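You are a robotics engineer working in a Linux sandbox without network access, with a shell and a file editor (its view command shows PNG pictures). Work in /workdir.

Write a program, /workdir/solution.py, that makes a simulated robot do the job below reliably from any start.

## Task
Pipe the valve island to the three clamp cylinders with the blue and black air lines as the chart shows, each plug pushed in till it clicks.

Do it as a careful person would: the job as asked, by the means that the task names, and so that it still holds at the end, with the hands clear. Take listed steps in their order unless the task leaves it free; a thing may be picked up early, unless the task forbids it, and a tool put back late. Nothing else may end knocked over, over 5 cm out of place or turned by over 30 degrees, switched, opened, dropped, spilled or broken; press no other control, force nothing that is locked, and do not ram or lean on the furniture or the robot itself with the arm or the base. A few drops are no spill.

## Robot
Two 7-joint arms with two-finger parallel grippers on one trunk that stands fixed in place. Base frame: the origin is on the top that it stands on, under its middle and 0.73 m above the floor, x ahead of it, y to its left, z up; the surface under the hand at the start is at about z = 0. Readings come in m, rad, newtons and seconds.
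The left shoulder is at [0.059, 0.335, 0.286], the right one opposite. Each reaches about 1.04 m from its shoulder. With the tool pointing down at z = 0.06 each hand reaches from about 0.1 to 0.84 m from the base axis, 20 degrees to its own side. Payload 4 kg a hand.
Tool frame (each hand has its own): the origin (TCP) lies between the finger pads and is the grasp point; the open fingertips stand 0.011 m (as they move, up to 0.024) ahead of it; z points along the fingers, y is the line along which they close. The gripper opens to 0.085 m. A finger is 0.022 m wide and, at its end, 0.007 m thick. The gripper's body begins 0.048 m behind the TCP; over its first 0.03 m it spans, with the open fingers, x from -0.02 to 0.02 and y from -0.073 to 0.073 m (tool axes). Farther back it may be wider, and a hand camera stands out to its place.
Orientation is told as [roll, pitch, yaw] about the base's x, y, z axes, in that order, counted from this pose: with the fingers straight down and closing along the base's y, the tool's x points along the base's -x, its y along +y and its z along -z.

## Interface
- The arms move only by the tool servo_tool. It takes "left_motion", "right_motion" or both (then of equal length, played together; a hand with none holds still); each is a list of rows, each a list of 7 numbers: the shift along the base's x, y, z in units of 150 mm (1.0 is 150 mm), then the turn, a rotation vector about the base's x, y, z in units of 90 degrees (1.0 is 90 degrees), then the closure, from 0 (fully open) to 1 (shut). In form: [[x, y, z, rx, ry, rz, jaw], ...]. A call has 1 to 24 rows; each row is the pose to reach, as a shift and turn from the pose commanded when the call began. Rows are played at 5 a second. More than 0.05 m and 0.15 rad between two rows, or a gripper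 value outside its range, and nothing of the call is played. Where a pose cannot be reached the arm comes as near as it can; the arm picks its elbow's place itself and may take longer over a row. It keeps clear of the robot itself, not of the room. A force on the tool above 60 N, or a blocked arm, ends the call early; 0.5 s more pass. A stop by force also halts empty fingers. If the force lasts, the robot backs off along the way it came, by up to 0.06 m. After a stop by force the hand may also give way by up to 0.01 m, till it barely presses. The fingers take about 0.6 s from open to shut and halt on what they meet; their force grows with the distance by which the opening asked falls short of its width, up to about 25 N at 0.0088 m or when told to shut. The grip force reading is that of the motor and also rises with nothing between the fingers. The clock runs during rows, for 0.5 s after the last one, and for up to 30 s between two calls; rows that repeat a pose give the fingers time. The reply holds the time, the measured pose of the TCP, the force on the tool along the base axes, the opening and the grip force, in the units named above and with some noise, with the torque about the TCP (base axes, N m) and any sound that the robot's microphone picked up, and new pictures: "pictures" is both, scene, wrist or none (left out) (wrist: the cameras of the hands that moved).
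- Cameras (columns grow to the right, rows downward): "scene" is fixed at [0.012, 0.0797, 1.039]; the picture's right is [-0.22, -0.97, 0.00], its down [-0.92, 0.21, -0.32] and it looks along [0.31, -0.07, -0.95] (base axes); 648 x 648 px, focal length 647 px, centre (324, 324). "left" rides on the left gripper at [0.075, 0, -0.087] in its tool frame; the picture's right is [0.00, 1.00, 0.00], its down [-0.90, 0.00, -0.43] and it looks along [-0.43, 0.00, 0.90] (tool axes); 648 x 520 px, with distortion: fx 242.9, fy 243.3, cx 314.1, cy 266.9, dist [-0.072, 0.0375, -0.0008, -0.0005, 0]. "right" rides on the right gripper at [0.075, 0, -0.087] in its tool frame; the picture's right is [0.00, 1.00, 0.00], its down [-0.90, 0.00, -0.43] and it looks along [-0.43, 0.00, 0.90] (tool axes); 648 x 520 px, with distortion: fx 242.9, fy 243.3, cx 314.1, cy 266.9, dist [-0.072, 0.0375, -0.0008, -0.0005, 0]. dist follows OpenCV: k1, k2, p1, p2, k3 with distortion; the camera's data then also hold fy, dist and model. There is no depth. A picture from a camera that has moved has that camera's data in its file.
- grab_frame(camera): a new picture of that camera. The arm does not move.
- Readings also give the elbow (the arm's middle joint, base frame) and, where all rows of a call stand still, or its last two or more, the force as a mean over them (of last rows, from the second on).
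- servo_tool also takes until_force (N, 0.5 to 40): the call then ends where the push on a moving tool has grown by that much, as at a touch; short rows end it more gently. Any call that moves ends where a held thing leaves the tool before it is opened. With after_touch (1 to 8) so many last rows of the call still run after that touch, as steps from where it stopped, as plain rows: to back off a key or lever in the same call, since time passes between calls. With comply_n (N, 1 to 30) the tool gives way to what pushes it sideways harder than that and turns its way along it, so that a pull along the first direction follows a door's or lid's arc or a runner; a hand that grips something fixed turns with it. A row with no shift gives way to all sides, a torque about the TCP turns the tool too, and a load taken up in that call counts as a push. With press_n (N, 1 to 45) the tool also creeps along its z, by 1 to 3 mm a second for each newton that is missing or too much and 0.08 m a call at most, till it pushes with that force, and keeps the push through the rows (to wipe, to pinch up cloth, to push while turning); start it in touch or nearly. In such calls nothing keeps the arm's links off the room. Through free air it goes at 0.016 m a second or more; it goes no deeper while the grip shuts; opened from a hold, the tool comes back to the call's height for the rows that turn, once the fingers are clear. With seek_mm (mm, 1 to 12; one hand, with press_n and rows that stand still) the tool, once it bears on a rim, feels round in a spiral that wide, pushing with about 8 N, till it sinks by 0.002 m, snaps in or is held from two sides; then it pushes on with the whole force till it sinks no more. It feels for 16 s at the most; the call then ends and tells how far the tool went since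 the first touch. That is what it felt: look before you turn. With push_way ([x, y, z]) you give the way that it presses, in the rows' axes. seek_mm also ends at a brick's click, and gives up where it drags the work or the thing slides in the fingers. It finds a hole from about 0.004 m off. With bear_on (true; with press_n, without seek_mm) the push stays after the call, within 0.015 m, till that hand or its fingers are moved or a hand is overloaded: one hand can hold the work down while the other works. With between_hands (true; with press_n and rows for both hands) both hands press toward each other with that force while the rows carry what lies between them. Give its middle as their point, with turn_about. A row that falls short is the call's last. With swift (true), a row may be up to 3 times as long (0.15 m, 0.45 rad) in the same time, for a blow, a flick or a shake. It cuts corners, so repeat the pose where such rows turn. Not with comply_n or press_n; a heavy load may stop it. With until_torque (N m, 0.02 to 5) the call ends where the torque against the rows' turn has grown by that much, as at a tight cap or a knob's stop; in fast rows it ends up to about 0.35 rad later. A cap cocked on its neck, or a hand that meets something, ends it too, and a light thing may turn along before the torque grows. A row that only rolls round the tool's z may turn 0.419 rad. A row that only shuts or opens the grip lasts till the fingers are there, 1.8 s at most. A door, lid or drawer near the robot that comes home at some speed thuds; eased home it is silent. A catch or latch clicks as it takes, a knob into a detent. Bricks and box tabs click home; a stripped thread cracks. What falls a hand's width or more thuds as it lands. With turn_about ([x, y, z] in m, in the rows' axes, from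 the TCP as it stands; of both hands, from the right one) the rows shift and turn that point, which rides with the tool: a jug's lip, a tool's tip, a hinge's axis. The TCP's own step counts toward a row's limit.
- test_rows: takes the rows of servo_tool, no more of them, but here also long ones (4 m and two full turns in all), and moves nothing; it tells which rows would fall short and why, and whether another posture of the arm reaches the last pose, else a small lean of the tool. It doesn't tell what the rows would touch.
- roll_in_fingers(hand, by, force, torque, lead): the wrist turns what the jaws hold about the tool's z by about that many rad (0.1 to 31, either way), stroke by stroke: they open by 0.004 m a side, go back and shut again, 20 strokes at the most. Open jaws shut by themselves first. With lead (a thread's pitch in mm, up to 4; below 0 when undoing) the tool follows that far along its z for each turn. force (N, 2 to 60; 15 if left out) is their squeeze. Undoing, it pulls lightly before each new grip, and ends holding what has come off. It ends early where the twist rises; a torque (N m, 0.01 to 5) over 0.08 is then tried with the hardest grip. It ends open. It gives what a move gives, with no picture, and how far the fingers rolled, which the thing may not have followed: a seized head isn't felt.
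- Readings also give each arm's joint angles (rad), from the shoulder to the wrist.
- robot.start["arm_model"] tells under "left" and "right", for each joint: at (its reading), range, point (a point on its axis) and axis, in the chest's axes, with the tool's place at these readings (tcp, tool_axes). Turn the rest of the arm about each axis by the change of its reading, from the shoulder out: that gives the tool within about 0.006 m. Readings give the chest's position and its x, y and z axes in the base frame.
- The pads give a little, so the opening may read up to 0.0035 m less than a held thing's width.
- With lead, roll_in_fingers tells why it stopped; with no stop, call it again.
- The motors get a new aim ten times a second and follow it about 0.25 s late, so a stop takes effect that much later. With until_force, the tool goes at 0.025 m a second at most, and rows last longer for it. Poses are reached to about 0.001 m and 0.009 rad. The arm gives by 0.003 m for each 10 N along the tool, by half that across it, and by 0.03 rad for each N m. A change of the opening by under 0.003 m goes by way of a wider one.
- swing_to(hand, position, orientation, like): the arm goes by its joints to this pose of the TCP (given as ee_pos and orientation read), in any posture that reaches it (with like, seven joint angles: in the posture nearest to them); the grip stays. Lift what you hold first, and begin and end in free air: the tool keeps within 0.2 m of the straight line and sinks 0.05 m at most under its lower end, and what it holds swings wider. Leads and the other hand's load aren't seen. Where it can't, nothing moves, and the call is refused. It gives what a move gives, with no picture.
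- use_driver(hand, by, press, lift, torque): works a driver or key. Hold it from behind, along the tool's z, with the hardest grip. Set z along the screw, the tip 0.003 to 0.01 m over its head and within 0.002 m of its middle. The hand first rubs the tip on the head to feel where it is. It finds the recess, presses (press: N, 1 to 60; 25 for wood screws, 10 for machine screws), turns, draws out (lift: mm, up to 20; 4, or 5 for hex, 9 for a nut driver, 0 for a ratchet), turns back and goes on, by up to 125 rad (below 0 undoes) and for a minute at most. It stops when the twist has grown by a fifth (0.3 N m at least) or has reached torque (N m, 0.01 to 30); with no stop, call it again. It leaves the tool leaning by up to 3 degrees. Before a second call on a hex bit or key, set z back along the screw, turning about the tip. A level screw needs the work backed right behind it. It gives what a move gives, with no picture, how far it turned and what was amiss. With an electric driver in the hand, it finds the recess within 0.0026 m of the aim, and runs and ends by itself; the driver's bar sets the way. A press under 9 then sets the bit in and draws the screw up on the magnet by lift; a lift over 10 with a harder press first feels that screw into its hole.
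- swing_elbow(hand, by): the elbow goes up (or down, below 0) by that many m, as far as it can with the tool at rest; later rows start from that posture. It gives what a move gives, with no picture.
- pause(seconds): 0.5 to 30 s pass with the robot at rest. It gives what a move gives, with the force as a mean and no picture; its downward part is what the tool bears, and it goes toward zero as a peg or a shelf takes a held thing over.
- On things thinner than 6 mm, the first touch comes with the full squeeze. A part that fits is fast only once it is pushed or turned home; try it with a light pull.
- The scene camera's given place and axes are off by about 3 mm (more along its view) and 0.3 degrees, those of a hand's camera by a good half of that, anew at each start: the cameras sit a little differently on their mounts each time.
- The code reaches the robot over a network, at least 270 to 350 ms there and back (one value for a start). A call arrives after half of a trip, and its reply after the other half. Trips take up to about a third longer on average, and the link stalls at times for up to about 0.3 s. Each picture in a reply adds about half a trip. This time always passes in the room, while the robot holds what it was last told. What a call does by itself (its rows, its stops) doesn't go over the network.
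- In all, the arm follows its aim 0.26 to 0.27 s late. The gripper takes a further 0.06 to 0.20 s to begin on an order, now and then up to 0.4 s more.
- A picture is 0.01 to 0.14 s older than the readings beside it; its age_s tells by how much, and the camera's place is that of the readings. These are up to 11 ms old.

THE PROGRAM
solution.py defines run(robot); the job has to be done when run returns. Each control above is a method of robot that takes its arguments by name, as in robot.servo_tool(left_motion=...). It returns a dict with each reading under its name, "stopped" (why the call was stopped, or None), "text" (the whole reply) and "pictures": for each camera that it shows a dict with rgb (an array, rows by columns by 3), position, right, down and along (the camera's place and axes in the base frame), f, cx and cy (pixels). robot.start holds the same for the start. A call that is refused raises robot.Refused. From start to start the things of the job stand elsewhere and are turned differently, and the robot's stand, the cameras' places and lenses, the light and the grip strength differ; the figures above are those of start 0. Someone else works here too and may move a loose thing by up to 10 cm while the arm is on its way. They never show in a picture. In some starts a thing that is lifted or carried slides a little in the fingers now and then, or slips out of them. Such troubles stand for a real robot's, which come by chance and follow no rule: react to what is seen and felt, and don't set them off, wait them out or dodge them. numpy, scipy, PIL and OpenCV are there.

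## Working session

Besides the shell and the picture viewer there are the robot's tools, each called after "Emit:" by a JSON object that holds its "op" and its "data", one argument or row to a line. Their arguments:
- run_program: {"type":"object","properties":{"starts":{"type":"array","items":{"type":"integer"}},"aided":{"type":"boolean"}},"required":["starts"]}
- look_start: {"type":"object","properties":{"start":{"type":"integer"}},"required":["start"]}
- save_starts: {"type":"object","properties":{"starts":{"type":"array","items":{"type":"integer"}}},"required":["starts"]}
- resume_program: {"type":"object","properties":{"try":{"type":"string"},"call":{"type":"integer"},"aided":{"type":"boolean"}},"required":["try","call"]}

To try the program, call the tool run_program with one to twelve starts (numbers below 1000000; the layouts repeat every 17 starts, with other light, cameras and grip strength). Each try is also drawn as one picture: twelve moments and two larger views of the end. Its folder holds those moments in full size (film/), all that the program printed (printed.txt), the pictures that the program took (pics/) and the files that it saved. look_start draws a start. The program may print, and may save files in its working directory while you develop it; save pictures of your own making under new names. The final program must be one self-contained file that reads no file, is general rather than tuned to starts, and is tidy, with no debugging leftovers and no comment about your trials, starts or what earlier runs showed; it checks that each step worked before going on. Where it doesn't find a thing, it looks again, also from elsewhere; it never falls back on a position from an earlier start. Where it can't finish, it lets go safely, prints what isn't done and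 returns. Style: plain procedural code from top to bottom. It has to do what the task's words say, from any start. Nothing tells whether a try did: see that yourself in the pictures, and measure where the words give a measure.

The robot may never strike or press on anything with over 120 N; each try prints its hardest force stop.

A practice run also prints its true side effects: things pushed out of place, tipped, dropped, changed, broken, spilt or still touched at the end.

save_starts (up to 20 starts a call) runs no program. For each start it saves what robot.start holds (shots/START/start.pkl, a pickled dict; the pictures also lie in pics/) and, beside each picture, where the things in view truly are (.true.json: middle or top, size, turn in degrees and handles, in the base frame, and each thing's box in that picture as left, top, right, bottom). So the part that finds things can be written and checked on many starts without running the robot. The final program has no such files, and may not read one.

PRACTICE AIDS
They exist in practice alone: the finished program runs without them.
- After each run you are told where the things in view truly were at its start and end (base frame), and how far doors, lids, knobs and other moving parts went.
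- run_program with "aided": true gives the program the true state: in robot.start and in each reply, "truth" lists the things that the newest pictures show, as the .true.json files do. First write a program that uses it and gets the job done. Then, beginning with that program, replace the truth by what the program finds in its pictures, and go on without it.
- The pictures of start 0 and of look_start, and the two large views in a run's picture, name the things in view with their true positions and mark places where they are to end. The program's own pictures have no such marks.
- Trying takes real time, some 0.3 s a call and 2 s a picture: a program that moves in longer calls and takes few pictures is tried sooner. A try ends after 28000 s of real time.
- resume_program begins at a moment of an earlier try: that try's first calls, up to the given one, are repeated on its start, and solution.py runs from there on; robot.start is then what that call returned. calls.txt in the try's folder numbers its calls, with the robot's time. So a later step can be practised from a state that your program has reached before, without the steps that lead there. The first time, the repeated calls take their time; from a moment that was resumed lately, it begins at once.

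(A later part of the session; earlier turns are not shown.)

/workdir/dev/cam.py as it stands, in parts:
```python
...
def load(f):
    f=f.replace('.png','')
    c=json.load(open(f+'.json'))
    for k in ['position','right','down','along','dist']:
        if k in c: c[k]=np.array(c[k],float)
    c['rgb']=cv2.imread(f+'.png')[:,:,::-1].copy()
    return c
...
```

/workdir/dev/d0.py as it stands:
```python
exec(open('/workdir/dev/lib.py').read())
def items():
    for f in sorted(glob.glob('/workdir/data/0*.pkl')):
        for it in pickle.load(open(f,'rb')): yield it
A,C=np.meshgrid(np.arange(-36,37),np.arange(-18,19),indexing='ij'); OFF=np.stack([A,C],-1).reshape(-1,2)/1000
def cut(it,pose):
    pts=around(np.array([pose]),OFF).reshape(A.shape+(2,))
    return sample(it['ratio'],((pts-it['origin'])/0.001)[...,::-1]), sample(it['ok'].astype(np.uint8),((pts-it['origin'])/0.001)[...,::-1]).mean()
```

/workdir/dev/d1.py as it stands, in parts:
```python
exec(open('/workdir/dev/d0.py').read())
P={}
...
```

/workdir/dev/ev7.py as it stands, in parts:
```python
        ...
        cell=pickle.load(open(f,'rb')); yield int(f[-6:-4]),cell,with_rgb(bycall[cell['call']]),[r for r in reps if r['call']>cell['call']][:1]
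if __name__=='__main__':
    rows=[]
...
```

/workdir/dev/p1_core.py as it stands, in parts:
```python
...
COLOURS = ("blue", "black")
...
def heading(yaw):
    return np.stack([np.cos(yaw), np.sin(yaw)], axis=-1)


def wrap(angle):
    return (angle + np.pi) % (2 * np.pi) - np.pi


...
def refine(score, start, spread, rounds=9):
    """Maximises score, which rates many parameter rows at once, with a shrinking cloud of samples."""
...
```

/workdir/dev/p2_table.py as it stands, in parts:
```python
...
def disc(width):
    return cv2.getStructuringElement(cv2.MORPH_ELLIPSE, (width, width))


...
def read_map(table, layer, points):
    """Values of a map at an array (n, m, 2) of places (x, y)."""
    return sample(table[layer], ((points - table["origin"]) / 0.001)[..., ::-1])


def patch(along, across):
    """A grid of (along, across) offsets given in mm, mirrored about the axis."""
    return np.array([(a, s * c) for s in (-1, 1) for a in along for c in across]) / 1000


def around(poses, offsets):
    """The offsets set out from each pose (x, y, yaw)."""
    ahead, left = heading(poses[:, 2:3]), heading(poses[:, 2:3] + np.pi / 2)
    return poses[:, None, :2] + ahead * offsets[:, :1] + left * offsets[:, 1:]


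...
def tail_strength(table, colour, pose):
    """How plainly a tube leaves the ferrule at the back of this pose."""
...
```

View /workdir/v/a.png

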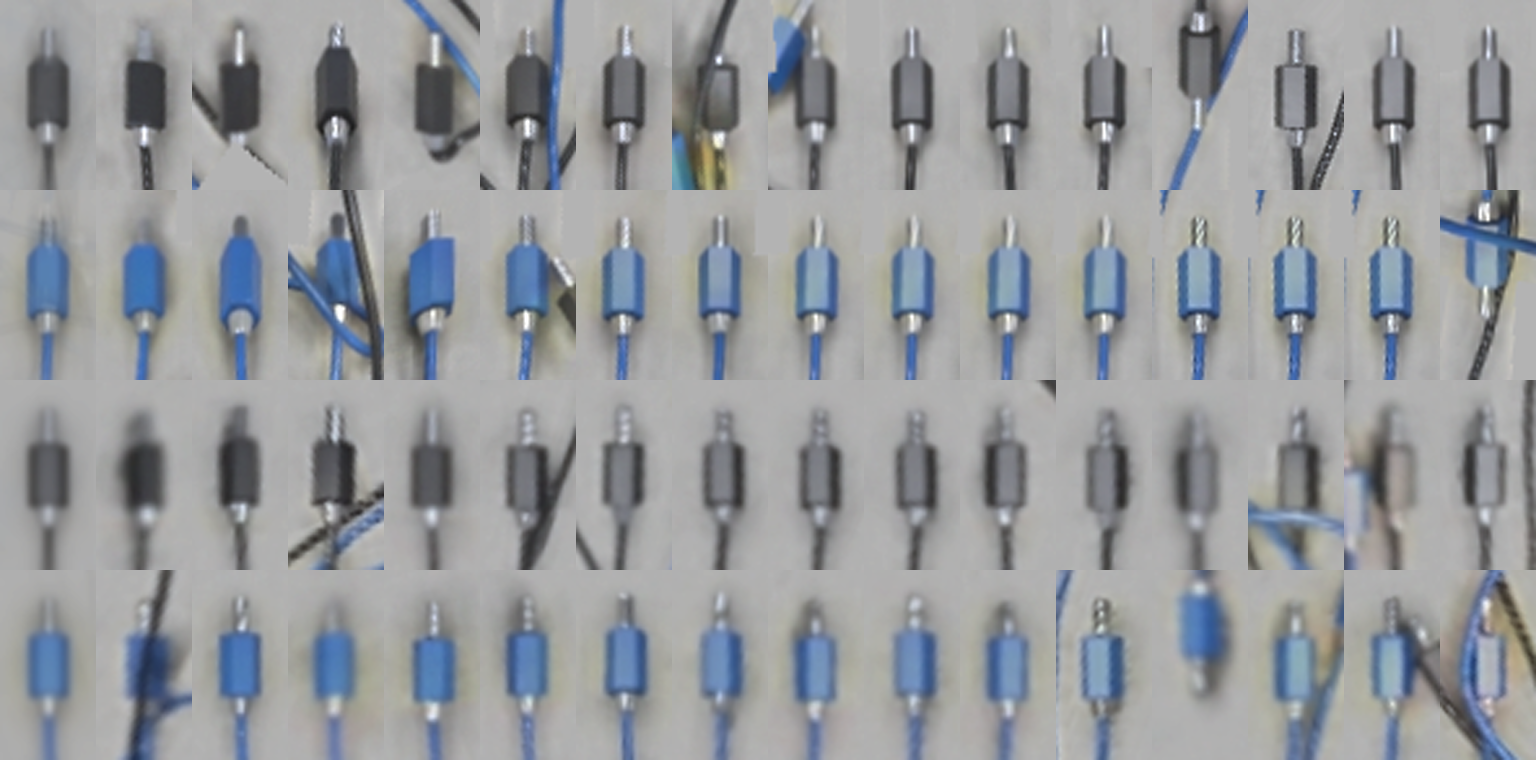

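```bash
cd /workdir; cat > dev/d2.py <<'EOF'
exec(open('/workdir/dev/d0.py').read())
def template(yaw,R=30):
    x,y=np.meshgrid(np.arange(-R,R+1.),np.arange(-R,R+1.),indexing='ij')
    a,c=x*np.cos(yaw)+y*np.sin(yaw),np.abs(-x*np.sin(yaw)+y*np.cos(yaw))
    s=lambda d:1/(1+np.exp(-d/0.8))
    t=s(12.7-np.abs(a))*s(7.8-c)*(1-0.2*s(3.5-c))+0.6*s(-20-a)*s(2.3-c)+0.15*s(a-13)*s(25-a)*s(3.5-c)
    w=s(11.5-c)*s(a+25)*s(19-a)
    w/=w.sum(); t=t-(w*t).sum(); t/=np.sqrt((w*t*t).sum())
    return (w*t).astype(np.float32),w.astype(np.float32)
YAWS=np.arange(-np.pi,np.pi,np.pi/12); T=[template(y) for y in YAWS]
out=[]
for it in items():
    r=it['ratio'].astype(np.float32)/128
    dark=(1-r[...,0]); tint=1.5*(r[...,2]-r[...,0]).clip(0,1)
    best=np.full(dark.shape,-1,np.float32); arg=np.zeros(dark.shape,int); col=np.zeros(dark.shape,int)
    for k,m in enumerate((np.minimum(dark,tint),dark-tint)):
        m=m.clip(-0.05,0.6)
        for n,(t,w) in enumerate(T):
            cov=cv2.filter2D(m,-1,t); var=cv2.filter2D(m*m,-1,w)-cv2.filter2D(m,-1,w)**2
            s=cov/np.sqrt(var.clip(0)+0.04**2); u=s>best; best[u]=s[u]; arg[u]=n; col[u]=k
    b=best*it['ok']
    for _ in range(40):
        i,j=np.unravel_index(np.argmax(b),b.shape)
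        if b[i,j]<0.4: break
        pose=np.r_[it['origin']+0.001*np.array([i,j]),YAWS[arg[i,j]]]; s=b[i,j]
        cv2.circle(b,(int(j),int(i)),12,0,-1)
        if any(np.linalg.norm(pose[:2]-p)<0.02 for p in it['seated']) or min(i,j,b.shape[0]-i,b.shape[1]-j)<22: continue
        near=[t for t in it['truth'] if np.linalg.norm(t['place']-pose[:2])<0.016]
        lab=0
        for t in near:
            if t['colour']==COLOURS[col[i,j]] and abs(wrap(2*(t['yaw']-pose[2])))<0.9 and t['z']<0.02: lab=1; t['found']=s; t['flip']=abs(wrap(t['yaw']-pose[2]))>2 and np.linalg.norm(t['place']-pose[:2])<0.007
        out.append(dict(name=it['name'],kind=it['kind'],pose=pose,ncc=float(s),colour=COLOURS[col[i,j]],lab=lab,patch=cut(it,pose)[0]))
    for t in it['truth']:
        q=(t['place']-it['origin'])/0.001
        if t['z']<0.02 and not((q<25).any() or (q>np.array(b.shape)-25).any()) and it['ok'][int(q[0]),int(q[1])] and ('found' not in t or t['flip']):
            print('MISSED' if 'found' not in t else 'FLIP',it['name'],t['colour'],t['place'],t['z'],t.get('found'))
pickle.dump(out,open('/workdir/data/cands.pkl','wb'))
EOF
time python3 dev/d2.py; cat > dev/d3.py <<'EOF'
exec(open('/workdir/dev/d0.py').read())
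out=pickle.load(open('/workdir/data/cands.pkl','rb')); rows=[]
def strip(cs,key='ncc'):
    ims=[]
    for c in cs[:20]:
        im=cv2.resize((c['patch'][::-1,::-1,::-1]*1.4).clip(0,255).astype(np.uint8),None,fx=2,fy=2,interpolation=cv2.INTER_CUBIC)
        cv2.putText(im,'%.2f'%c[key],(2,12),0,.45,(0,0,255),1); ims.append(im)
    while len(ims)<20: ims.append(np.zeros((146,74,3),np.uint8))
    return np.hstack(ims)
if __name__=='__main__':
  for kind in ('survey','close'):
    for colour in COLOURS:
        t=sorted([c for c in out if c['lab'] and c['kind']==kind and c['colour']==colour],key=lambda c:c['ncc'])
        f=sorted([c for c in out if not c['lab'] and c['kind']==kind and c['colour']==colour and (colour=='black' or c['ncc']<0.8)],key=lambda c:-c['ncc'])
        print(kind,colour,len(t),np.quantile([c['ncc'] for c in t],[0,.01,.03,.1,.5]),len(f),[round(c['ncc'],2) for c in f[:60:5]])
        rows+=[strip(t),strip(f)]
  cv2.imwrite('/workdir/v/a.png',np.vstack(rows))
EOF
python3 dev/d3.py
```

```text
FLIP 017_start0:0 blue [0.2311 0.1696] 0.007 0.9319111
FLIP 017_start0:0 blue [ 0.1559 -0.3516] 0.007 0.9316689
FLIP 017_start0:0 black [ 0.2673 -0.3065] 0.007 0.69388753
FLIP 017_start0:0 blue [ 0.3278 -0.1878] 0.007 0.86060303
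FLIP 017_start0:1 blue [0.2311 0.1696] 0.007 0.9322532
FLIP 017_start0:1 blue [ 0.1559 -0.3516] 0.007 0.9367809
FLIP 017_start0:1 black [ 0.438  -0.1865] 0.007 0.8723598
FLIP 017_start0:1 black [ 0.2673 -0.3065] 0.007 0.6884247
FLIP 017_start0:1 blue [ 0.323  -0.1878] 0.007 0.8126069
FLIP 017_start0:2 blue [0.2311 0.1696] 0.007 0.93046486
FLIP 017_start0:2 blue [ 0.1559 -0.3516] 0.007 0.932491
FLIP 017_start0:2 black [ 0.2673 -0.3065] 0.007 0.69580483
FLIP 017_start0:2 blue [ 0.3201 -0.1875] 0.007 0.8715983
FLIP 017_start0:3 blue [0.2311 0.1696] 0.007 0.93523777
FLIP 017_start0:3 blue [ 0.1559 -0.3516] 0.007 0.93436927
FLIP 017_start0:3 black [ 0.2673 -0.3065] 0.007 0.6915646
FLIP 017_start0:3 blue [ 0.3205 -0.2027] 0.007 0.873154
FLIP 017_start0:4 blue [0.2311 0.1696] 0.007 0.93642974
FLIP 017_start0:4 blue [ 0.1559 -0.3516] 0.007 0.93268406
FLIP 017_start0:4 black [ 0.4057 -0.1912] 0.007 0.876906
FLIP 017_start0:4 black [ 0.2673 -0.3065] 0.007 0.691434
FLIP 017_start0:5 blue [0.2311 0.1696] 0.007 0.93607724
FLIP 017_start0:5 blue [ 0.1559 -0.3516] 0.007 0.93330336
FLIP 017_start0:5 black [ 0.4057 -0.1912] 0.007 0.87736
FLIP 017_start0:5 black [0.2943 0.2195] 0.007 0.74184555
FLIP 017_start0:5 black [ 0.2673 -0.3065] 0.007 0.6862171
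FLIP 017_start0:5 black [0.317  0.2589] 0.009 0.8709119
FLIP 017_start0:5 black [ 0.3659 -0.2349] 0.007 0.86655414
FLIP 017_start0:6 blue [0.2311 0.1696] 0.007 0.93663996
FLIP 017_start0:6 blue [ 0.1559 -0.3516] 0.007 0.93676865
FLIP 017_start0:6 black [ 0.3414 -0.3335] 0.007 0.7076351
FLIP 017_start0:6 black [0.3165 0.2625] 0.008 0.75384825
FLIP 017_start0:6 black [ 0.3838 -0.2293] 0.007 0.7459759
FLIP 017_start0:7 blue [0.2311 0.1696] 0.007 0.93708843
FLIP 017_start0:7 blue [ 0.1559 -0.3516] 0.007 0.9371875
FLIP 017_start0:7 black [ 0.3414 -0.3345] 0.007 0.70538414
FLIP 017_start0:7 black [ 0.3838 -0.2293] 0.007 0.7819975
FLIP 017_start0:8 blue [0.2311 0.1696] 0.007 0.9371731
FLIP 017_start0:8 blue [ 0.1559 -0.3516] 0.007 0.9333771
MISSED 017_start0:8 black [0.2885 0.1655] 0.007 None
FLIP 017_start0:8 black [ 0.3473 -0.3314] 0.007 0.71172523
FLIP 017_start0:9 blue [0.2311 0.1696] 0.007 0.93595207
FLIP 017_start0:9 blue [ 0.1559 -0.3516] 0.007 0.9350467
MISSED 017_start0:9 black [0.2885 0.1655] 0.007 None
FLIP 017_start0:9 black [ 0.3481 -0.3333] 0.007 0.7112093
FLIP 017_start0:12 blue [0.2311 0.1696] 0.007 0.9365958
FLIP 017_start0:12 blue [ 0.1559 -0.3516] 0.007 0.93191123
FLIP 017_start0:12 black [ 0.3485 -0.336 ] 0.007 0.7362992
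FLIP 017_start0#46 blue [ 0.3205 -0.2027] 0.007 0.7962492
FLIP 017_start0#100 black [ 0.3838 -0.2293] 0.007 0.85383505
FLIP 017_start0#109 black [ 0.3907 -0.2252] 0.007 0.5434174
FLIP 017_start1:0 blue [ 0.2379 -0.2096] 0.007 0.94642764
FLIP 017_start1:0 black [ 0.2998 -0.3216] 0.007 0.7704597
FLIP 017_start1:0 blue [ 0.4672 -0.2102] 0.007 0.91811717
FLIP 017_start1:2 blue [ 0.2379 -0.2096] 0.007 0.94868547
FLIP 017_start1:2 black [ 0.2998 -0.3216] 0.007 0.7510717
FLIP 017_start1:3 blue [ 0.2369 -0.2106] 0.007 0.94973165
FLIP 017_start1:3 black [ 0.2998 -0.3216] 0.007 0.77126676
FLIP 017_start1:3 blue [0.2966 0.2345] 0.007 0.8927855
FLIP 017_start1:3 black [0.3402 0.1547] 0.007 0.7019828
FLIP 017_start1:5 blue [ 0.2369 -0.2106] 0.007 0.94382757
FLIP 017_start1:5 black [ 0.2998 -0.3216] 0.007 0.76528573
FLIP 017_start1:5 blue [0.2966 0.2345] 0.007 0.8999482
FLIP 017_start1:5 black [0.3402 0.1547] 0.007 0.7336934
FLIP 017_start1:6 blue [ 0.2369 -0.2106] 0.007 0.9441824
FLIP 017_start1:6 black [ 0.3267 -0.1785] 0.007 0.7767134
FLIP 017_start1:6 black [ 0.2998 -0.3216] 0.007 0.76795495
FLIP 017_start1:6 blue [0.2966 0.2345] 0.007 0.900044
FLIP 017_start1:7 blue [0.2208 0.2887] 0.007 0.9392426
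FLIP 017_start1:7 blue [ 0.2371 -0.2106] 0.007 0.9406295
FLIP 017_start1:7 black [0.1949 0.1946] 0.007 0.89274025
FLIP 017_start1:7 black [ 0.2998 -0.3216] 0.007 0.779571
FLIP 017_start1:7 blue [0.2967 0.2355] 0.007 0.8897483
FLIP 017_start1:7 blue [ 0.3838 -0.1209] 0.008 0.899147
MISSED 017_start1:7 black [0.3374 0.1546] 0.007 None
FLIP 017_start1:8 blue [ 0.2371 -0.2106] 0.007 0.9399321
FLIP 017_start1:8 black [ 0.326  -0.1786] 0.007 0.7675999
FLIP 017_start1:8 black [ 0.2998 -0.3216] 0.007 0.7713728
FLIP 017_start1:8 blue [0.3087 0.2687] 0.007 0.9123448
FLIP 017_start1:8 blue [ 0.3945 -0.1119] 0.007 0.85105276
FLIP 017_start1:8 black [0.3596 0.1214] 0.008 0.77998054
FLIP 017_start1:9 blue [ 0.2371 -0.2106] 0.007 0.93804306
FLIP 017_start1:9 black [ 0.326  -0.1786] 0.007 0.767531
FLIP 017_start1:9 black [ 0.2998 -0.3216] 0.007 0.7653791
FLIP 017_start1:9 blue [0.3174 0.276 ] 0.007 0.9172782
FLIP 017_start1:9 blue [ 0.3945 -0.112 ] 0.007 0.8373827
FLIP 017_start1:10 blue [ 0.237  -0.2116] 0.007 0.9426943
FLIP 017_start1:10 black [ 0.326  -0.1786] 0.007 0.7654292
FLIP 017_start1:10 black [ 0.2998 -0.3216] 0.007 0.7640921
FLIP 017_start1:10 blue [ 0.3945 -0.1121] 0.007 0.83795744
MISSED 017_start1:10 black [0.3427 0.0042] 0.008 None
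FLIP 017_start1:11 blue [0.2208 0.2947] 0.007 0.9408662
FLIP 017_start1:11 blue [ 0.237  -0.2116] 0.007 0.9412168
FLIP 017_start1:11 black [ 0.326  -0.1786] 0.007 0.7555002
FLIP 017_start1:11 black [ 0.2998 -0.3216] 0.007 0.767882
FLIP 017_start1:12 blue [ 0.237  -0.2116] 0.007 0.9449058
FLIP 017_start1:12 black [ 0.326  -0.1786] 0.007 0.76244193
FLIP 017_start1:12 black [ 0.2998 -0.3216] 0.007 0.7664768
FLIP 017_start1:12 blue [ 0.4305 -0.1086] 0.007 0.90890807
MISSED 017_start1:12 black [0.3523 0.0217] 0.008 None
FLIP 017_start1:13 blue [ 0.237  -0.2116] 0.007 0.9456693
FLIP 017_start1:13 black [ 0.326  -0.1786] 0.007 0.76271945
FLIP 017_start1:13 black [ 0.2998 -0.3216] 0.007 0.77160597
FLIP 017_start1:13 blue [ 0.4238 -0.1193] 0.007 0.8749716
FLIP 017_start1#83 black [ 0.3679 -0.3455] 0.007 0.58808315
FLIP 017_start1#98 black [0.3374 0.1546] 0.007 0.8309413
FLIP 017_start1#130 black [0.3596 0.1214] 0.008 0.7488707
FLIP 017_start1#165 black [0.3427 0.0042] 0.008 0.77497244
FLIP 017_start1#200 black [0.3523 0.0217] 0.008 0.82372576
FLIP 017_start3:0 black [ 0.2755 -0.1505] 0.007 0.78097165
FLIP 017_start3:0 blue [0.3023 0.2835] 0.007 0.92253894
FLIP 017_start3:0 black [ 0.4541 -0.1805] 0.007 0.87663704
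FLIP 017_start3:1 blue [0.1989 0.2516] 0.007 0.9398962
FLIP 017_start3:1 black [ 0.2755 -0.1505] 0.007 0.7850401
FLIP 017_start3:3 blue [0.1989 0.2516] 0.007 0.93622315
FLIP 017_start3:3 black [ 0.2755 -0.1505] 0.007 0.78395736
FLIP 017_start3:3 blue [0.3025 0.2835] 0.007 0.8032132
FLIP 017_start3:6 blue [ 0.2159 -0.2695] 0.007 0.9472702
FLIP 017_start3:6 blue [0.2967 0.2709] 0.007 0.9045175
FLIP 017_start3:6 blue [ 0.3321 -0.2396] 0.007 0.9101512
FLIP 017_start3:9 blue [ 0.2159 -0.2695] 0.007 0.94839007
FLIP 017_start3:9 black [ 0.2755 -0.1515] 0.007 0.79331416
FLIP 017_start3:9 blue [0.2967 0.2709] 0.007 0.90872663
FLIP 017_start3:9 blue [ 0.3321 -0.2396] 0.007 0.91199505
FLIP 017_start3:11 blue [0.1989 0.2516] 0.007 0.93392944
FLIP 017_start3:11 blue [ 0.2159 -0.2695] 0.007 0.9490593
FLIP 017_start3:11 black [ 0.2755 -0.1525] 0.007 0.7757283
FLIP 017_start3:11 blue [ 0.3233 -0.1975] 0.007 0.89825684
FLIP 017_start3:12 blue [ 0.2159 -0.2695] 0.007 0.9458907
FLIP 017_start3:12 black [ 0.2755 -0.1525] 0.007 0.79395956
FLIP 017_start3:12 blue [0.358  0.2666] 0.007 0.9301429
FLIP 017_start3:12 blue [ 0.3232 -0.1955] 0.007 0.8960536
FLIP 017_start7:0 blue [0.398  0.1635] 0.007 0.85289234
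FLIP 017_start7:1 black [ 0.3231 -0.2116] 0.007 0.87281036
FLIP 017_start7:3 black [ 0.2119 -0.1825] 0.007 0.81396127
FLIP 017_start7:5 black [ 0.2119 -0.1825] 0.007 0.81856155
FLIP 017_start7:5 black [ 0.3273 -0.2639] 0.007 0.8331559
FLIP 017_start7:7 black [ 0.2119 -0.1825] 0.007 0.7955649
FLIP 017_start7:7 black [ 0.2914 -0.4055] 0.007 0.7773653
MISSED 017_start7:8 black [0.2666 0.1005] 0.007 None
FLIP 017_start7:8 black [ 0.2915 -0.4055] 0.007 0.78457147
FLIP 017_start7:9 black [ 0.3787 -0.1989] 0.007 0.83434176
FLIP 017_start7:9 black [ 0.2928 -0.4068] 0.007 0.70086795
FLIP 017_start7:10 black [ 0.376  -0.1992] 0.007 0.91305375
FLIP 017_start7:10 black [ 0.2935 -0.412 ] 0.007 0.76547277
FLIP 017_start7:11 black [ 0.2935 -0.412 ] 0.007 0.7452827
FLIP 017_start7:12 black [ 0.2935 -0.412 ] 0.007 0.7524498
FLIP 017_start7:13 black [ 0.2935 -0.412 ] 0.007 0.7553208
FLIP 017_start7:14 black [0.3062 0.0978] 0.007 0.81710666
FLIP 017_start7:14 black [ 0.2935 -0.412 ] 0.007 0.7470233
FLIP 017_start7:15 black [0.3061 0.0988] 0.007 0.80648667
FLIP 017_start7:15 black [ 0.2935 -0.413 ] 0.007 0.73565423
MISSED 017_start7:17 black [0.311  0.0982] 0.007 None
FLIP 017_start7:17 black [ 0.2935 -0.413 ] 0.007 0.751139
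FLIP 017_start7:18 black [0.311  0.0982] 0.007 0.6416222
FLIP 017_start7:18 black [ 0.2935 -0.413 ] 0.007 0.72939
FLIP 017_start7:20 blue [ 0.1271 -0.2536] 0.007 0.93826705
MISSED 017_start7:20 black [0.311  0.0982] 0.007 None
FLIP 017_start7:20 black [ 0.2935 -0.413 ] 0.007 0.7378858
FLIP 017_start7#9 blue [ 0.3871 -0.3635] 0.007 0.8549812
FLIP 017_start7#77 black [ 0.3273 -0.2639] 0.007 0.7779493
FLIP 017_start7#223 black [0.3059 0.0999] 0.007 0.7196076
MISSED 017_start7#242 black [0.311  0.0982] 0.007 None
FLIP 018_start0:0 blue [0.2311 0.1696] 0.007 0.93503934
FLIP 018_start0:0 blue [ 0.1559 -0.3516] 0.007 0.9319086
FLIP 018_start0:0 black [ 0.2673 -0.3065] 0.007 0.70558786
FLIP 018_start0:0 blue [ 0.3278 -0.1878] 0.007 0.862461
FLIP 018_start0:3 blue [0.2311 0.1696] 0.007 0.9402075
FLIP 018_start0:3 blue [ 0.1559 -0.3516] 0.007 0.93226177
FLIP 018_start0:3 black [ 0.4379 -0.1855] 0.007 0.8787685
FLIP 018_start0:3 black [ 0.2673 -0.3065] 0.007 0.6874582
FLIP 018_start0:3 blue [ 0.3259 -0.1906] 0.007 0.8682793
FLIP 018_start0:6 blue [0.2311 0.1696] 0.007 0.936585
FLIP 018_start0:6 blue [ 0.1559 -0.3516] 0.007 0.9326081
FLIP 018_start0:6 black [ 0.2673 -0.3065] 0.007 0.6913807
FLIP 018_start0:6 blue [ 0.3242 -0.1905] 0.007 0.88537467
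FLIP 018_start1:0 blue [ 0.2379 -0.2096] 0.007 0.9486181
FLIP 018_start1:0 black [ 0.3271 -0.1775] 0.007 0.7850212
FLIP 018_start1:0 black [ 0.2998 -0.3216] 0.007 0.7667262
FLIP 018_start1:3 blue [ 0.2379 -0.2096] 0.007 0.9483866
FLIP 018_start1:3 black [ 0.3042 -0.1735] 0.007 0.68143916
FLIP 018_start1:3 black [ 0.2998 -0.3216] 0.007 0.7606701
FLIP 018_start1:4 blue [ 0.2379 -0.2096] 0.007 0.94957393
FLIP 018_start1:4 black [ 0.3043 -0.1735] 0.007 0.6999089
FLIP 018_start1:4 black [ 0.2998 -0.3216] 0.007 0.7694101
FLIP 018_start1:5 blue [ 0.2379 -0.2096] 0.007 0.95235527
FLIP 018_start1:5 black [ 0.2998 -0.3216] 0.007 0.7614862
FLIP 018_start1:6 blue [ 0.2379 -0.2096] 0.007 0.94782346
FLIP 018_start1:6 black [ 0.3043 -0.1735] 0.007 0.71908617
FLIP 018_start1:8 blue [ 0.2379 -0.2106] 0.007 0.9506549
FLIP 018_start1:8 black [ 0.2998 -0.3216] 0.007 0.7402838
FLIP 018_start1:9 blue [ 0.2379 -0.2106] 0.007 0.95092493
FLIP 018_start1:9 black [ 0.3021 -0.1655] 0.007 0.7253057
FLIP 018_start1:9 black [ 0.2998 -0.3216] 0.007 0.7426896
FLIP 018_start1:9 blue [0.4425 0.0976] 0.008 0.88533896
FLIP 018_start1:10 blue [ 0.2369 -0.2106] 0.007 0.9508655
FLIP 018_start1:10 black [ 0.2998 -0.3216] 0.007 0.76633704
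FLIP 018_start1:10 blue [0.4435 0.0977] 0.008 0.8837474
FLIP 018_start1:10 blue [ 0.4077 -0.0974] 0.01 0.79118407
FLIP 018_start1:12 blue [ 0.2369 -0.2106] 0.007 0.94556093
FLIP 018_start1:12 blue [ 0.4077 -0.0964] 0.01 0.8006652
FLIP 018_start1:14 blue [ 0.2369 -0.2106] 0.007 0.94682956
FLIP 018_start1:14 black [ 0.2998 -0.3216] 0.007 0.74580485
MISSED 018_start1:14 blue [0.4665 0.076 ] 0.011 None
FLIP 018_start1:14 blue [ 0.3793 -0.2467] 0.008 0.9249208
FLIP 018_start1:15 blue [ 0.2369 -0.2106] 0.007 0.9483323
FLIP 018_start1:15 black [ 0.2998 -0.3216] 0.007 0.7417565
FLIP 018_start1:15 blue [ 0.3811 -0.2448] 0.008 0.815339
FLIP 018_start1:16 blue [ 0.2369 -0.2106] 0.007 0.9515623
FLIP 018_start1:16 black [ 0.2998 -0.3216] 0.007 0.7676519
FLIP 018_start1:16 blue [ 0.3839 -0.2439] 0.008 0.93460745
FLIP 018_start1:18 blue [ 0.2369 -0.2106] 0.007 0.94963247
FLIP 018_start1:18 black [ 0.2998 -0.3216] 0.007 0.765836
FLIP 018_start1:18 blue [ 0.3839 -0.2439] 0.008 0.9316917
FLIP 018_start1:20 blue [ 0.2369 -0.2106] 0.007 0.95232654
FLIP 018_start1:20 black [ 0.2998 -0.3216] 0.007 0.7593222
FLIP 018_start1:21 blue [ 0.2369 -0.2106] 0.007 0.9479917
FLIP 018_start1:21 black [ 0.2998 -0.3216] 0.007 0.7517609
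FLIP 018_start1#41 black [ 0.3679 -0.3455] 0.007 0.5711224
FLIP 018_start1#97 blue [ 0.3945 -0.1031] 0.014 0.8970528
FLIP 018_start1#101 blue [ 0.3945 -0.1031] 0.014 0.8817407
FLIP 018_start1#182 blue [ 0.4067 -0.0963] 0.01 0.8079439
FLIP 018_start1#257 blue [ 0.3811 -0.2448] 0.008 0.9216294
FLIP 018_start16:0 blue [0.1971 0.2256] 0.007 0.9365226
MISSED 018_start16:0 black [ 0.2626 -0.1816] 0.007 None
FLIP 018_start16:0 black [ 0.2338 -0.3445] 0.007 0.81617314
FLIP 018_start16:0 blue [ 0.34   -0.3016] 0.007 0.914923
FLIP 018_start16:0 black [ 0.4504 -0.2275] 0.007 0.8900244
FLIP 018_start16:1 blue [0.1971 0.2256] 0.007 0.9403157
MISSED 018_start16:1 black [ 0.2626 -0.1826] 0.007 None
FLIP 018_start16:1 black [ 0.2339 -0.3446] 0.007 0.80674946
FLIP 018_start16:1 blue [ 0.3379 -0.3046] 0.007 0.9092865
FLIP 018_start16:1 black [ 0.3805 -0.1703] 0.012 0.9022502
FLIP 018_start16:2 blue [0.1971 0.2256] 0.007 0.93564063
MISSED 018_start16:2 black [ 0.2626 -0.1826] 0.007 None
FLIP 018_start16:2 black [ 0.2339 -0.3446] 0.007 0.82476896
FLIP 018_start16:2 blue [ 0.3379 -0.3046] 0.007 0.9117853
FLIP 018_start16:3 black [0.1626 0.3325] 0.007 0.9053861
MISSED 018_start16:3 black [ 0.2626 -0.1826] 0.007 None
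FLIP 018_start16:3 black [ 0.2339 -0.3446] 0.007 0.8245302
FLIP 018_start16:3 blue [ 0.3379 -0.3046] 0.007 0.9106489
FLIP 018_start16:4 black [0.1626 0.3325] 0.007 0.9037479
MISSED 018_start16:4 black [ 0.2626 -0.1826] 0.007 None
FLIP 018_start16:4 black [ 0.2339 -0.3446] 0.007 0.82225
FLIP 018_start16:4 blue [ 0.3385 -0.3005] 0.007 0.91704637
FLIP 018_start16:6 blue [0.1971 0.2256] 0.007 0.9325461
FLIP 018_start16:6 black [0.1626 0.3325] 0.007 0.9038644
MISSED 018_start16:6 black [ 0.2626 -0.1826] 0.007 None
FLIP 018_start16:7 black [0.1626 0.3325] 0.007 0.8964679
MISSED 018_start16:7 black [ 0.2626 -0.1826] 0.007 None
FLIP 018_start16:7 blue [ 0.337  -0.2925] 0.007 0.9227067
MISSED 018_start16:8 black [ 0.2626 -0.1826] 0.007 None
FLIP 018_start16:8 blue [ 0.3122 -0.2699] 0.007 0.8910492
FLIP 018_start16:9 black [0.1626 0.3325] 0.007 0.8984264
MISSED 018_start16:9 black [ 0.2626 -0.1826] 0.007 None
FLIP 018_start16:9 black [0.306  0.1776] 0.007 0.6696948
MISSED 018_start16:9 blue [ 0.4664 -0.0584] 0.007 None
FLIP 018_start16:9 blue [ 0.2803 -0.2019] 0.007 0.8609302
FLIP 018_start16:12 blue [0.1971 0.2256] 0.007 0.93917465
FLIP 018_start16:12 black [0.1626 0.3325] 0.007 0.9009143
MISSED 018_start16:12 blue [ 0.4664 -0.0584] 0.007 None
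FLIP 018_start16:12 blue [ 0.2803 -0.2019] 0.007 0.84053254
FLIP 018_start16:13 blue [0.1971 0.2256] 0.007 0.9380393
MISSED 018_start16:13 blue [ 0.4664 -0.0584] 0.007 None
FLIP 018_start16:13 blue [ 0.2813 -0.1974] 0.007 0.8172362
FLIP 018_start16:15 blue [0.1972 0.2255] 0.007 0.93298763
FLIP 018_start16:15 black [0.1626 0.3315] 0.007 0.9035201
FLIP 018_start16:15 black [0.3014 0.1611] 0.007 0.64894503
MISSED 018_start16:15 blue [ 0.4664 -0.0584] 0.007 None
FLIP 018_start16:18 black [0.1627 0.3305] 0.007 0.88704765
MISSED 018_start16:18 blue [ 0.4664 -0.0584] 0.007 None
FLIP 018_start16#180 black [ 0.2626 -0.1826] 0.007 0.7632727
FLIP 018_start16#180 blue [ 0.2803 -0.2019] 0.007 0.92479646
FLIP 018_start16#195 black [ 0.2339 -0.3446] 0.007 0.74886626
FLIP 018_start16#234 black [ 0.2661 -0.1815] 0.007 0.69838375
FLIP 018_start16#234 blue [ 0.2813 -0.1974] 0.007 0.7003403
FLIP 018_start3:0 black [ 0.2755 -0.1505] 0.007 0.76368475
FLIP 018_start3:1 blue [0.1989 0.2516] 0.007 0.93840957
FLIP 018_start3:1 black [ 0.2755 -0.1505] 0.007 0.7691889
FLIP 018_start3:1 blue [0.3023 0.2835] 0.007 0.920599
FLIP 018_start3:1 blue [ 0.3317 -0.2425] 0.007 0.9204105
FLIP 018_start3:3 blue [0.1989 0.2516] 0.007 0.93980163
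FLIP 018_start3:3 black [ 0.2755 -0.1505] 0.007 0.7760618
FLIP 018_start3:3 blue [0.3023 0.2835] 0.007 0.9212361
FLIP 018_start3:6 black [ 0.2755 -0.1505] 0.007 0.7752158
FLIP 018_start3:6 blue [0.3023 0.2835] 0.007 0.9180282
FLIP 018_start3:6 blue [ 0.3317 -0.2425] 0.007 0.9214543
FLIP 018_start3:7 black [ 0.2755 -0.1505] 0.007 0.7763643
FLIP 018_start3:7 blue [0.3025 0.2825] 0.007 0.9185316
FLIP 018_start3:9 black [ 0.2755 -0.1505] 0.007 0.77103823
FLIP 018_start3:9 blue [ 0.3321 -0.2416] 0.007 0.9107296
FLIP 018_start3:10 black [ 0.2755 -0.1505] 0.007 0.7613423
FLIP 018_start3:11 black [ 0.2755 -0.1505] 0.007 0.8045291
FLIP 018_start3:12 black [ 0.2754 -0.1505] 0.007 0.7675597
FLIP 018_start3:14 black [0.3017 0.2572] 0.007 0.68648595
FLIP 018_start3:18 blue [0.1989 0.2526] 0.007 0.95042837
FLIP 018_start3#164 blue [ 0.335  -0.2468] 0.007 0.87650895
FLIP 018_start3#207 black [ 0.2815 -0.1535] 0.007 0.75467527
FLIP 018_start6:0 black [ 0.4058 -0.2995] 0.007 0.9160084
FLIP 018_start6:1 black [ 0.4069 -0.3056] 0.007 0.8546619
FLIP 018_start6:3 black [ 0.2075 -0.1117] 0.007 0.8026415
FLIP 018_start6:6 black [ 0.2071 -0.1126] 0.007 0.7841675
FLIP 018_start6:6 blue [0.3002 0.2595] 0.007 0.9049325
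FLIP 018_start6:7 black [ 0.2071 -0.1126] 0.007 0.7823981
FLIP 018_start6:7 black [ 0.1313 -0.1885] 0.007 0.92550653
FLIP 018_start6#31 black [ 0.4069 -0.3056] 0.007 0.62590927
FLIP 018_start6#77 blue [ 0.3052 -0.2055] 0.007 0.80248487
FLIP 018_start6#91 blue [0.3002 0.2595] 0.007 0.90879005
FLIP 018_start6#134 blue [ 0.1785 -0.1585] 0.007 0.9090473
FLIP 018_start8:0 blue [0.1955 0.0965] 0.007 0.86338913
FLIP 018_start8:0 blue [ 0.1859 -0.4066] 0.007 0.9204761
FLIP 018_start8:0 black [ 0.158  -0.2826] 0.007 0.8952177
FLIP 018_start8:0 blue [ 0.41   -0.2206] 0.007 0.9267174
FLIP 018_start8:2 blue [0.1974 0.0956] 0.007 0.47028294
FLIP 018_start8:2 blue [ 0.1859 -0.4066] 0.007 0.9241464
MISSED 018_start8:2 black [0.3218 0.1505] 0.007 None
FLIP 018_start8:3 blue [0.1965 0.0965] 0.007 0.8488348
FLIP 018_start8:3 blue [ 0.1859 -0.4066] 0.007 0.9225508
FLIP 018_start8:3 black [ 0.2427 -0.3205] 0.007 0.7605708
FLIP 018_start8:5 blue [0.1965 0.0955] 0.007 0.54938626
FLIP 018_start8:5 blue [ 0.1859 -0.4066] 0.007 0.9233631
FLIP 018_start8:6 blue [0.2008 0.093 ] 0.007 0.84720165
FLIP 018_start8:6 blue [ 0.1859 -0.4066] 0.007 0.92309886
FLIP 018_start8:7 blue [0.2008 0.093 ] 0.007 0.8154297
FLIP 018_start8:7 blue [ 0.1859 -0.4066] 0.007 0.9261467
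FLIP 018_start8:7 black [ 0.2996 -0.3937] 0.007 0.8481866
FLIP 018_start8:8 blue [0.2009 0.0929] 0.007 0.8320496
FLIP 018_start8:8 blue [ 0.1859 -0.4066] 0.007 0.91750395
FLIP 018_start8:8 black [ 0.2383 -0.3151] 0.007 0.8015484
FLIP 018_start8:9 blue [0.2009 0.0939] 0.007 0.8614581
FLIP 018_start8:9 blue [ 0.1859 -0.4066] 0.007 0.9192244
FLIP 018_start8:9 black [ 0.2393 -0.3161] 0.007 0.7940316
FLIP 018_start8:11 blue [0.1908 0.1096] 0.007 0.9149477
FLIP 018_start8:11 blue [ 0.1859 -0.4066] 0.007 0.9164539
FLIP 018_start8:11 black [ 0.2386 -0.315 ] 0.007 0.7819757
FLIP 018_start8:13 blue [ 0.1544 -0.296 ] 0.007 0.94245756
FLIP 018_start8:13 black [0.2163 0.1289] 0.007 0.74870294
FLIP 018_start8:14 blue [ 0.1545 -0.297 ] 0.007 0.94576234
MISSED 018_start8#33 black [0.3218 0.1505] 0.007 None
MISSED 018_start8#54 black [0.3207 0.1505] 0.007 None
FLIP 018_start8#219 blue [ 0.1545 -0.297 ] 0.007 0.85552293
FLIP 018_start8#234 blue [0.2968 0.1672] 0.007 0.918497
survey blue 354 [0.4703 0.802  0.8197 0.8799 0.9398] 641 [0.8, 0.72, 0.67, 0.64, 0.63, 0.63, 0.62, 0.61, 0.61, 0.6, 0.6, 0.59]
survey black 744 [0.4513 0.4627 0.4683 0.4856 0.7639] 2351 [0.81, 0.7, 0.69, 0.68, 0.68, 0.67, 0.65, 0.65, 0.64, 0.64, 0.63, 0.63]
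close blue 27 [0.4005 0.409  0.426  0.6056 0.8817] 78 [0.78, 0.75, 0.57, 0.51, 0.49, 0.48, 0.45, 0.45, 0.44, 0.44, 0.43, 0.42]
close black 102 [0.4087 0.415  0.4347 0.448  0.6225] 515 [0.79, 0.69, 0.65, 0.63, 0.62, 0.62, 0.61, 0.59, 0.59, 0.57, 0.57, 0.56]
real	4m39.851s
user	4m37.242s
sys	0m0.221s
```

View /workdir/v/a.png

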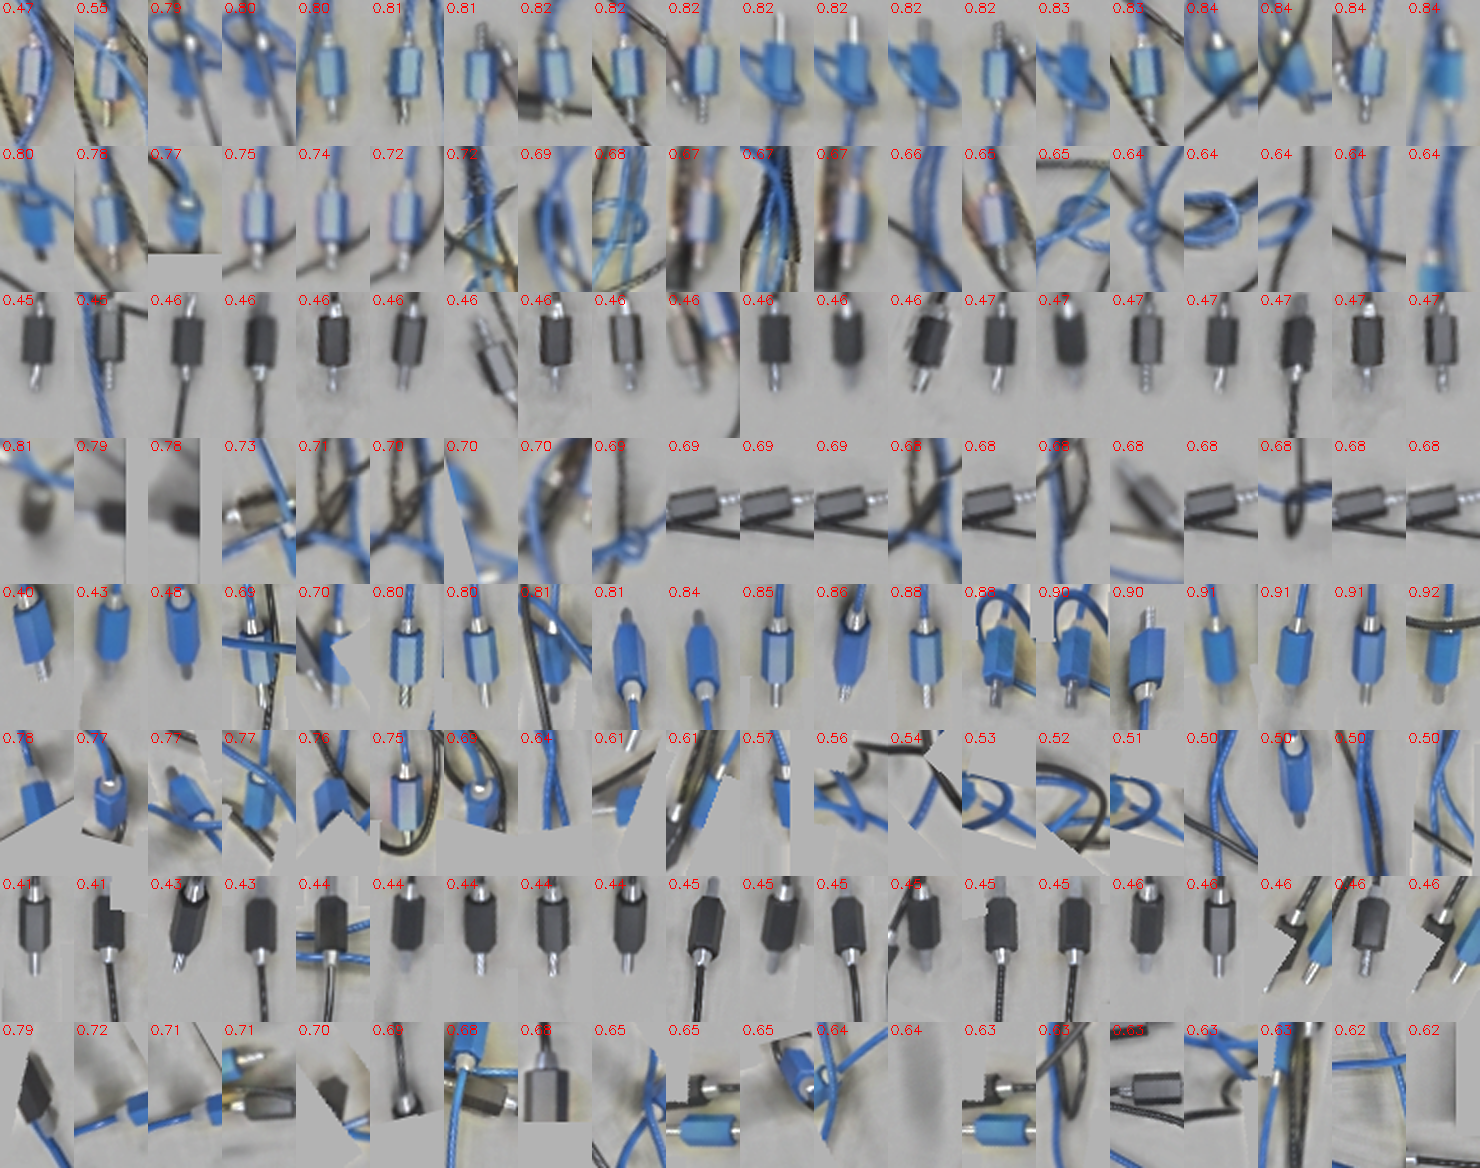

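```bash
cd /workdir; cat > dev/d4.py <<'EOF'
exec(open('/workdir/dev/d0.py').read())
out=pickle.load(open('/workdir/data/cands.pkl','rb')); S=[]; seen=set()
byname={}
for c in out: byname.setdefault(c['name'],[]).append(c)
for it in items():
    for t in it['truth']:
        q=(t['place']-it['origin'])/0.001
        if t['z']<0.015 and not((q<25).any() or (q>np.array(it['ok'].shape)-25).any()):
            key=(it['name'].replace('#',':').split(':')[0],it['kind'],tuple(np.round(t['place']/0.006)))
            near=[c for c in byname.get(it['name'],[]) if c['lab'] and np.linalg.norm(c['pose'][:2]-t['place'])<0.016]
            pose=np.r_[t['place'],t['yaw']]
            if near:
                b=max(near,key=lambda c:c['ncc'])
                if b['ncc']>0.6 and np.linalg.norm(b['pose'][:2]-t['place'])>0.009: pose=np.r_[t['place']+0.013*heading(t['yaw']),t['yaw']+np.pi]
            im,ok=cut(it,pose)
            if ok>0.85 and (key not in seen or it['kind']=='close'): S.append(dict(name=it['name'],kind=it['kind'],colour=t['colour'],lab=1,patch=im))
            seen.add(key)
    good=[c['pose'][:2] for c in byname.get(it['name'],[]) if c['ncc']>0.735]+[t['place'] for t in it['truth']]
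    for c in byname.get(it['name'],[]):
        key=(it['name'].replace('#',':').split(':')[0],it['kind'],tuple(np.round(c['pose'][:2]/0.004)),0)
        if all(np.linalg.norm(c['pose'][:2]-p)>0.028 for p in good) and key not in seen and c['ncc']>0.47: S.append(dict(name=it['name'],kind=it['kind'],colour=c['colour'],lab=0,patch=c['patch']))
        seen.add(key)
pickle.dump(S,open('/workdir/data/set.pkl','wb'))
import collections; print(collections.Counter((s['kind'],s['colour'],s['lab']) for s in S))
EOF
python3 dev/d4.py
cat > dev/d5.py <<'EOF'
__name__='x'
exec(open('/workdir/dev/d3.py').read())
S=pickle.load(open('/workdir/data/set.pkl','rb'))
def tab(s):
    r=s['patch'].astype(np.float32)/128; dark=(1-r[...,0]).clip(0,1); tint=1.5*(r[...,2]-r[...,0]).clip(0,1)
    t={'origin':np.array([-0.036,-0.018]),'dark':dark,'blue':np.minimum(dark,tint),'black':(dark-tint).clip(0,1)}
    thin = dark - 0.7 * cv2.morphologyEx(dark, cv2.MORPH_OPEN, disc(15))
    for colour in COLOURS: t[colour + " tube"] = cv2.GaussianBlur((np.minimum(t[colour], thin) / 0.35).clip(0, 1), (0, 0), 0.8)
    return t
def report(key):
    rows=[]
    for kind in ('survey','close'):
        for colour in COLOURS:
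            t=sorted([c for c in S if c['lab'] and c['kind']==kind and c['colour']==colour],key=lambda c:c[key])
            f=sorted([c for c in S if not c['lab'] and c['kind']==kind and c['colour']==colour],key=lambda c:-c[key])
            print(kind,colour,len(t),np.quantile([c[key] for c in t],[0,.02,.05,.1,.5]).round(2),len(f),[round(float(f[i][key]),2) for i in (0,2,5,10,20) if i<len(f)])
            if kind=='survey' or colour=='black': rows+=[strip(t,key),strip(f,key)]
    cv2.imwrite('/workdir/v/a.png',np.vstack(rows))
EOF
cat > dev/d6.py <<'EOF'
exec(open('/workdir/dev/d5.py').read())
side=np.linspace(-10,10,8); end=np.linspace(-6,6,8)
inner=np.array([[(a,s*6) for a in side] for s in (-1,1)]+[[(s*10.5,c) for c in end] for s in (-1,1)]).reshape(-1,2)/1000
outer=np.array([[(a,s*10.5) for a in side] for s in (-1,1)]+[[(s*16,c) for c in end] for s in (-1,1)]).reshape(-1,2)/1000
mid=patch(range(-8,9,4),(1.5,))
def feats(t,colour,poses):
    i,o=[read_map(t,colour,around(poses,q)) for q in (inner,outer)]
    step=np.tanh((i-o)/0.2).reshape(len(poses),4,8).mean(axis=2)
    m=np.minimum(read_map(t,colour,around(poses,mid)),0.35)/0.35
    solid=(np.minimum(i,0.35)/0.35)
    return np.column_stack([step[:,:2].mean(1),step[:,:2].min(1),step[:,2:].mean(1),step[:,2:].min(1),m.mean(1),m.min(1),solid.mean(1),np.sort(solid,axis=1)[:,:4].mean(1),(i-o).mean(1)])
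W=np.array([.25,.1,.2,.2,.1,0,0,.15,.3])
for rnd in range(2):
    for s in S:
        t=tab(s); s['pose'],s['fit']=refine(lambda p:feats(t,s['colour'],p)@W,[0,0,0],[.004,.004,.3],4)
        s['f']=feats(t,s['colour'],s['pose'][None])[0]
        s['tail']=[tail_strength(t,s['colour'],s['pose']+(0,0,k)) for k in (0,np.pi)]
    report('fit')
    X=np.array([np.r_[s['f'],1] for s in S]); y=np.array([s['lab'] for s in S])
    from scipy.optimize import minimize
    w=minimize(lambda w:np.logaddexp(0,-(2*y-1)*(X@w)).sum()+0.05*(w[:-1]**2).sum(),np.zeros(X.shape[1]),bounds=[(0,None)]*(X.shape[1]-1)+[(None,None)]).x
    W=w[:-1]/w[:-1].sum(); print(W.round(2),-w[-1]/w[:-1].sum())
pickle.dump(S,open('/workdir/data/set2.pkl','wb'))
EOF
time python3 dev/d6.py
```

```text
Counter({('survey', 'black', 0): 706, ('survey', 'blue', 0): 329, ('survey', 'black', 1): 129, ('close', 'black', 0): 113, ('survey', 'blue', 1): 95, ('close', 'black', 1): 52, ('close', 'blue', 1): 23, ('close', 'blue', 0): 13})
survey blue 95 [0.88 0.91 0.96 1.   1.1 ] 329 [0.86, 0.77, 0.75, 0.73, 0.68]
survey black 129 [0.44 0.64 0.77 0.84 1.05] 706 [0.92, 0.81, 0.77, 0.74, 0.7]
close blue 23 [0.88 0.9  0.92 0.98 1.15] 13 [0.75, 0.58, 0.5, 0.45]
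close black 52 [0.68 0.73 0.79 0.88 1.08] 113 [0.75, 0.74, 0.7, 0.62, 0.59]
[0.2  0.11 0.22 0.08 0.   0.   0.1  0.15 0.14] 0.6667234908324683
survey blue 95 [0.74 0.77 0.78 0.82 0.9 ] 329 [0.71, 0.66, 0.59, 0.58, 0.56]
survey black 129 [0.42 0.55 0.68 0.71 0.87] 706 [0.75, 0.66, 0.63, 0.6, 0.58]
close blue 23 [0.73 0.74 0.76 0.82 0.93] 13 [0.65, 0.46, 0.38, 0.33]
close black 52 [0.55 0.67 0.7  0.75 0.89] 113 [0.62, 0.6, 0.56, 0.51, 0.47]
[0.18 0.14 0.21 0.1  0.   0.   0.1  0.15 0.13] 0.6693714071396087
real	0m13.335s
user	0m13.181s
sys	0m0.129s
```

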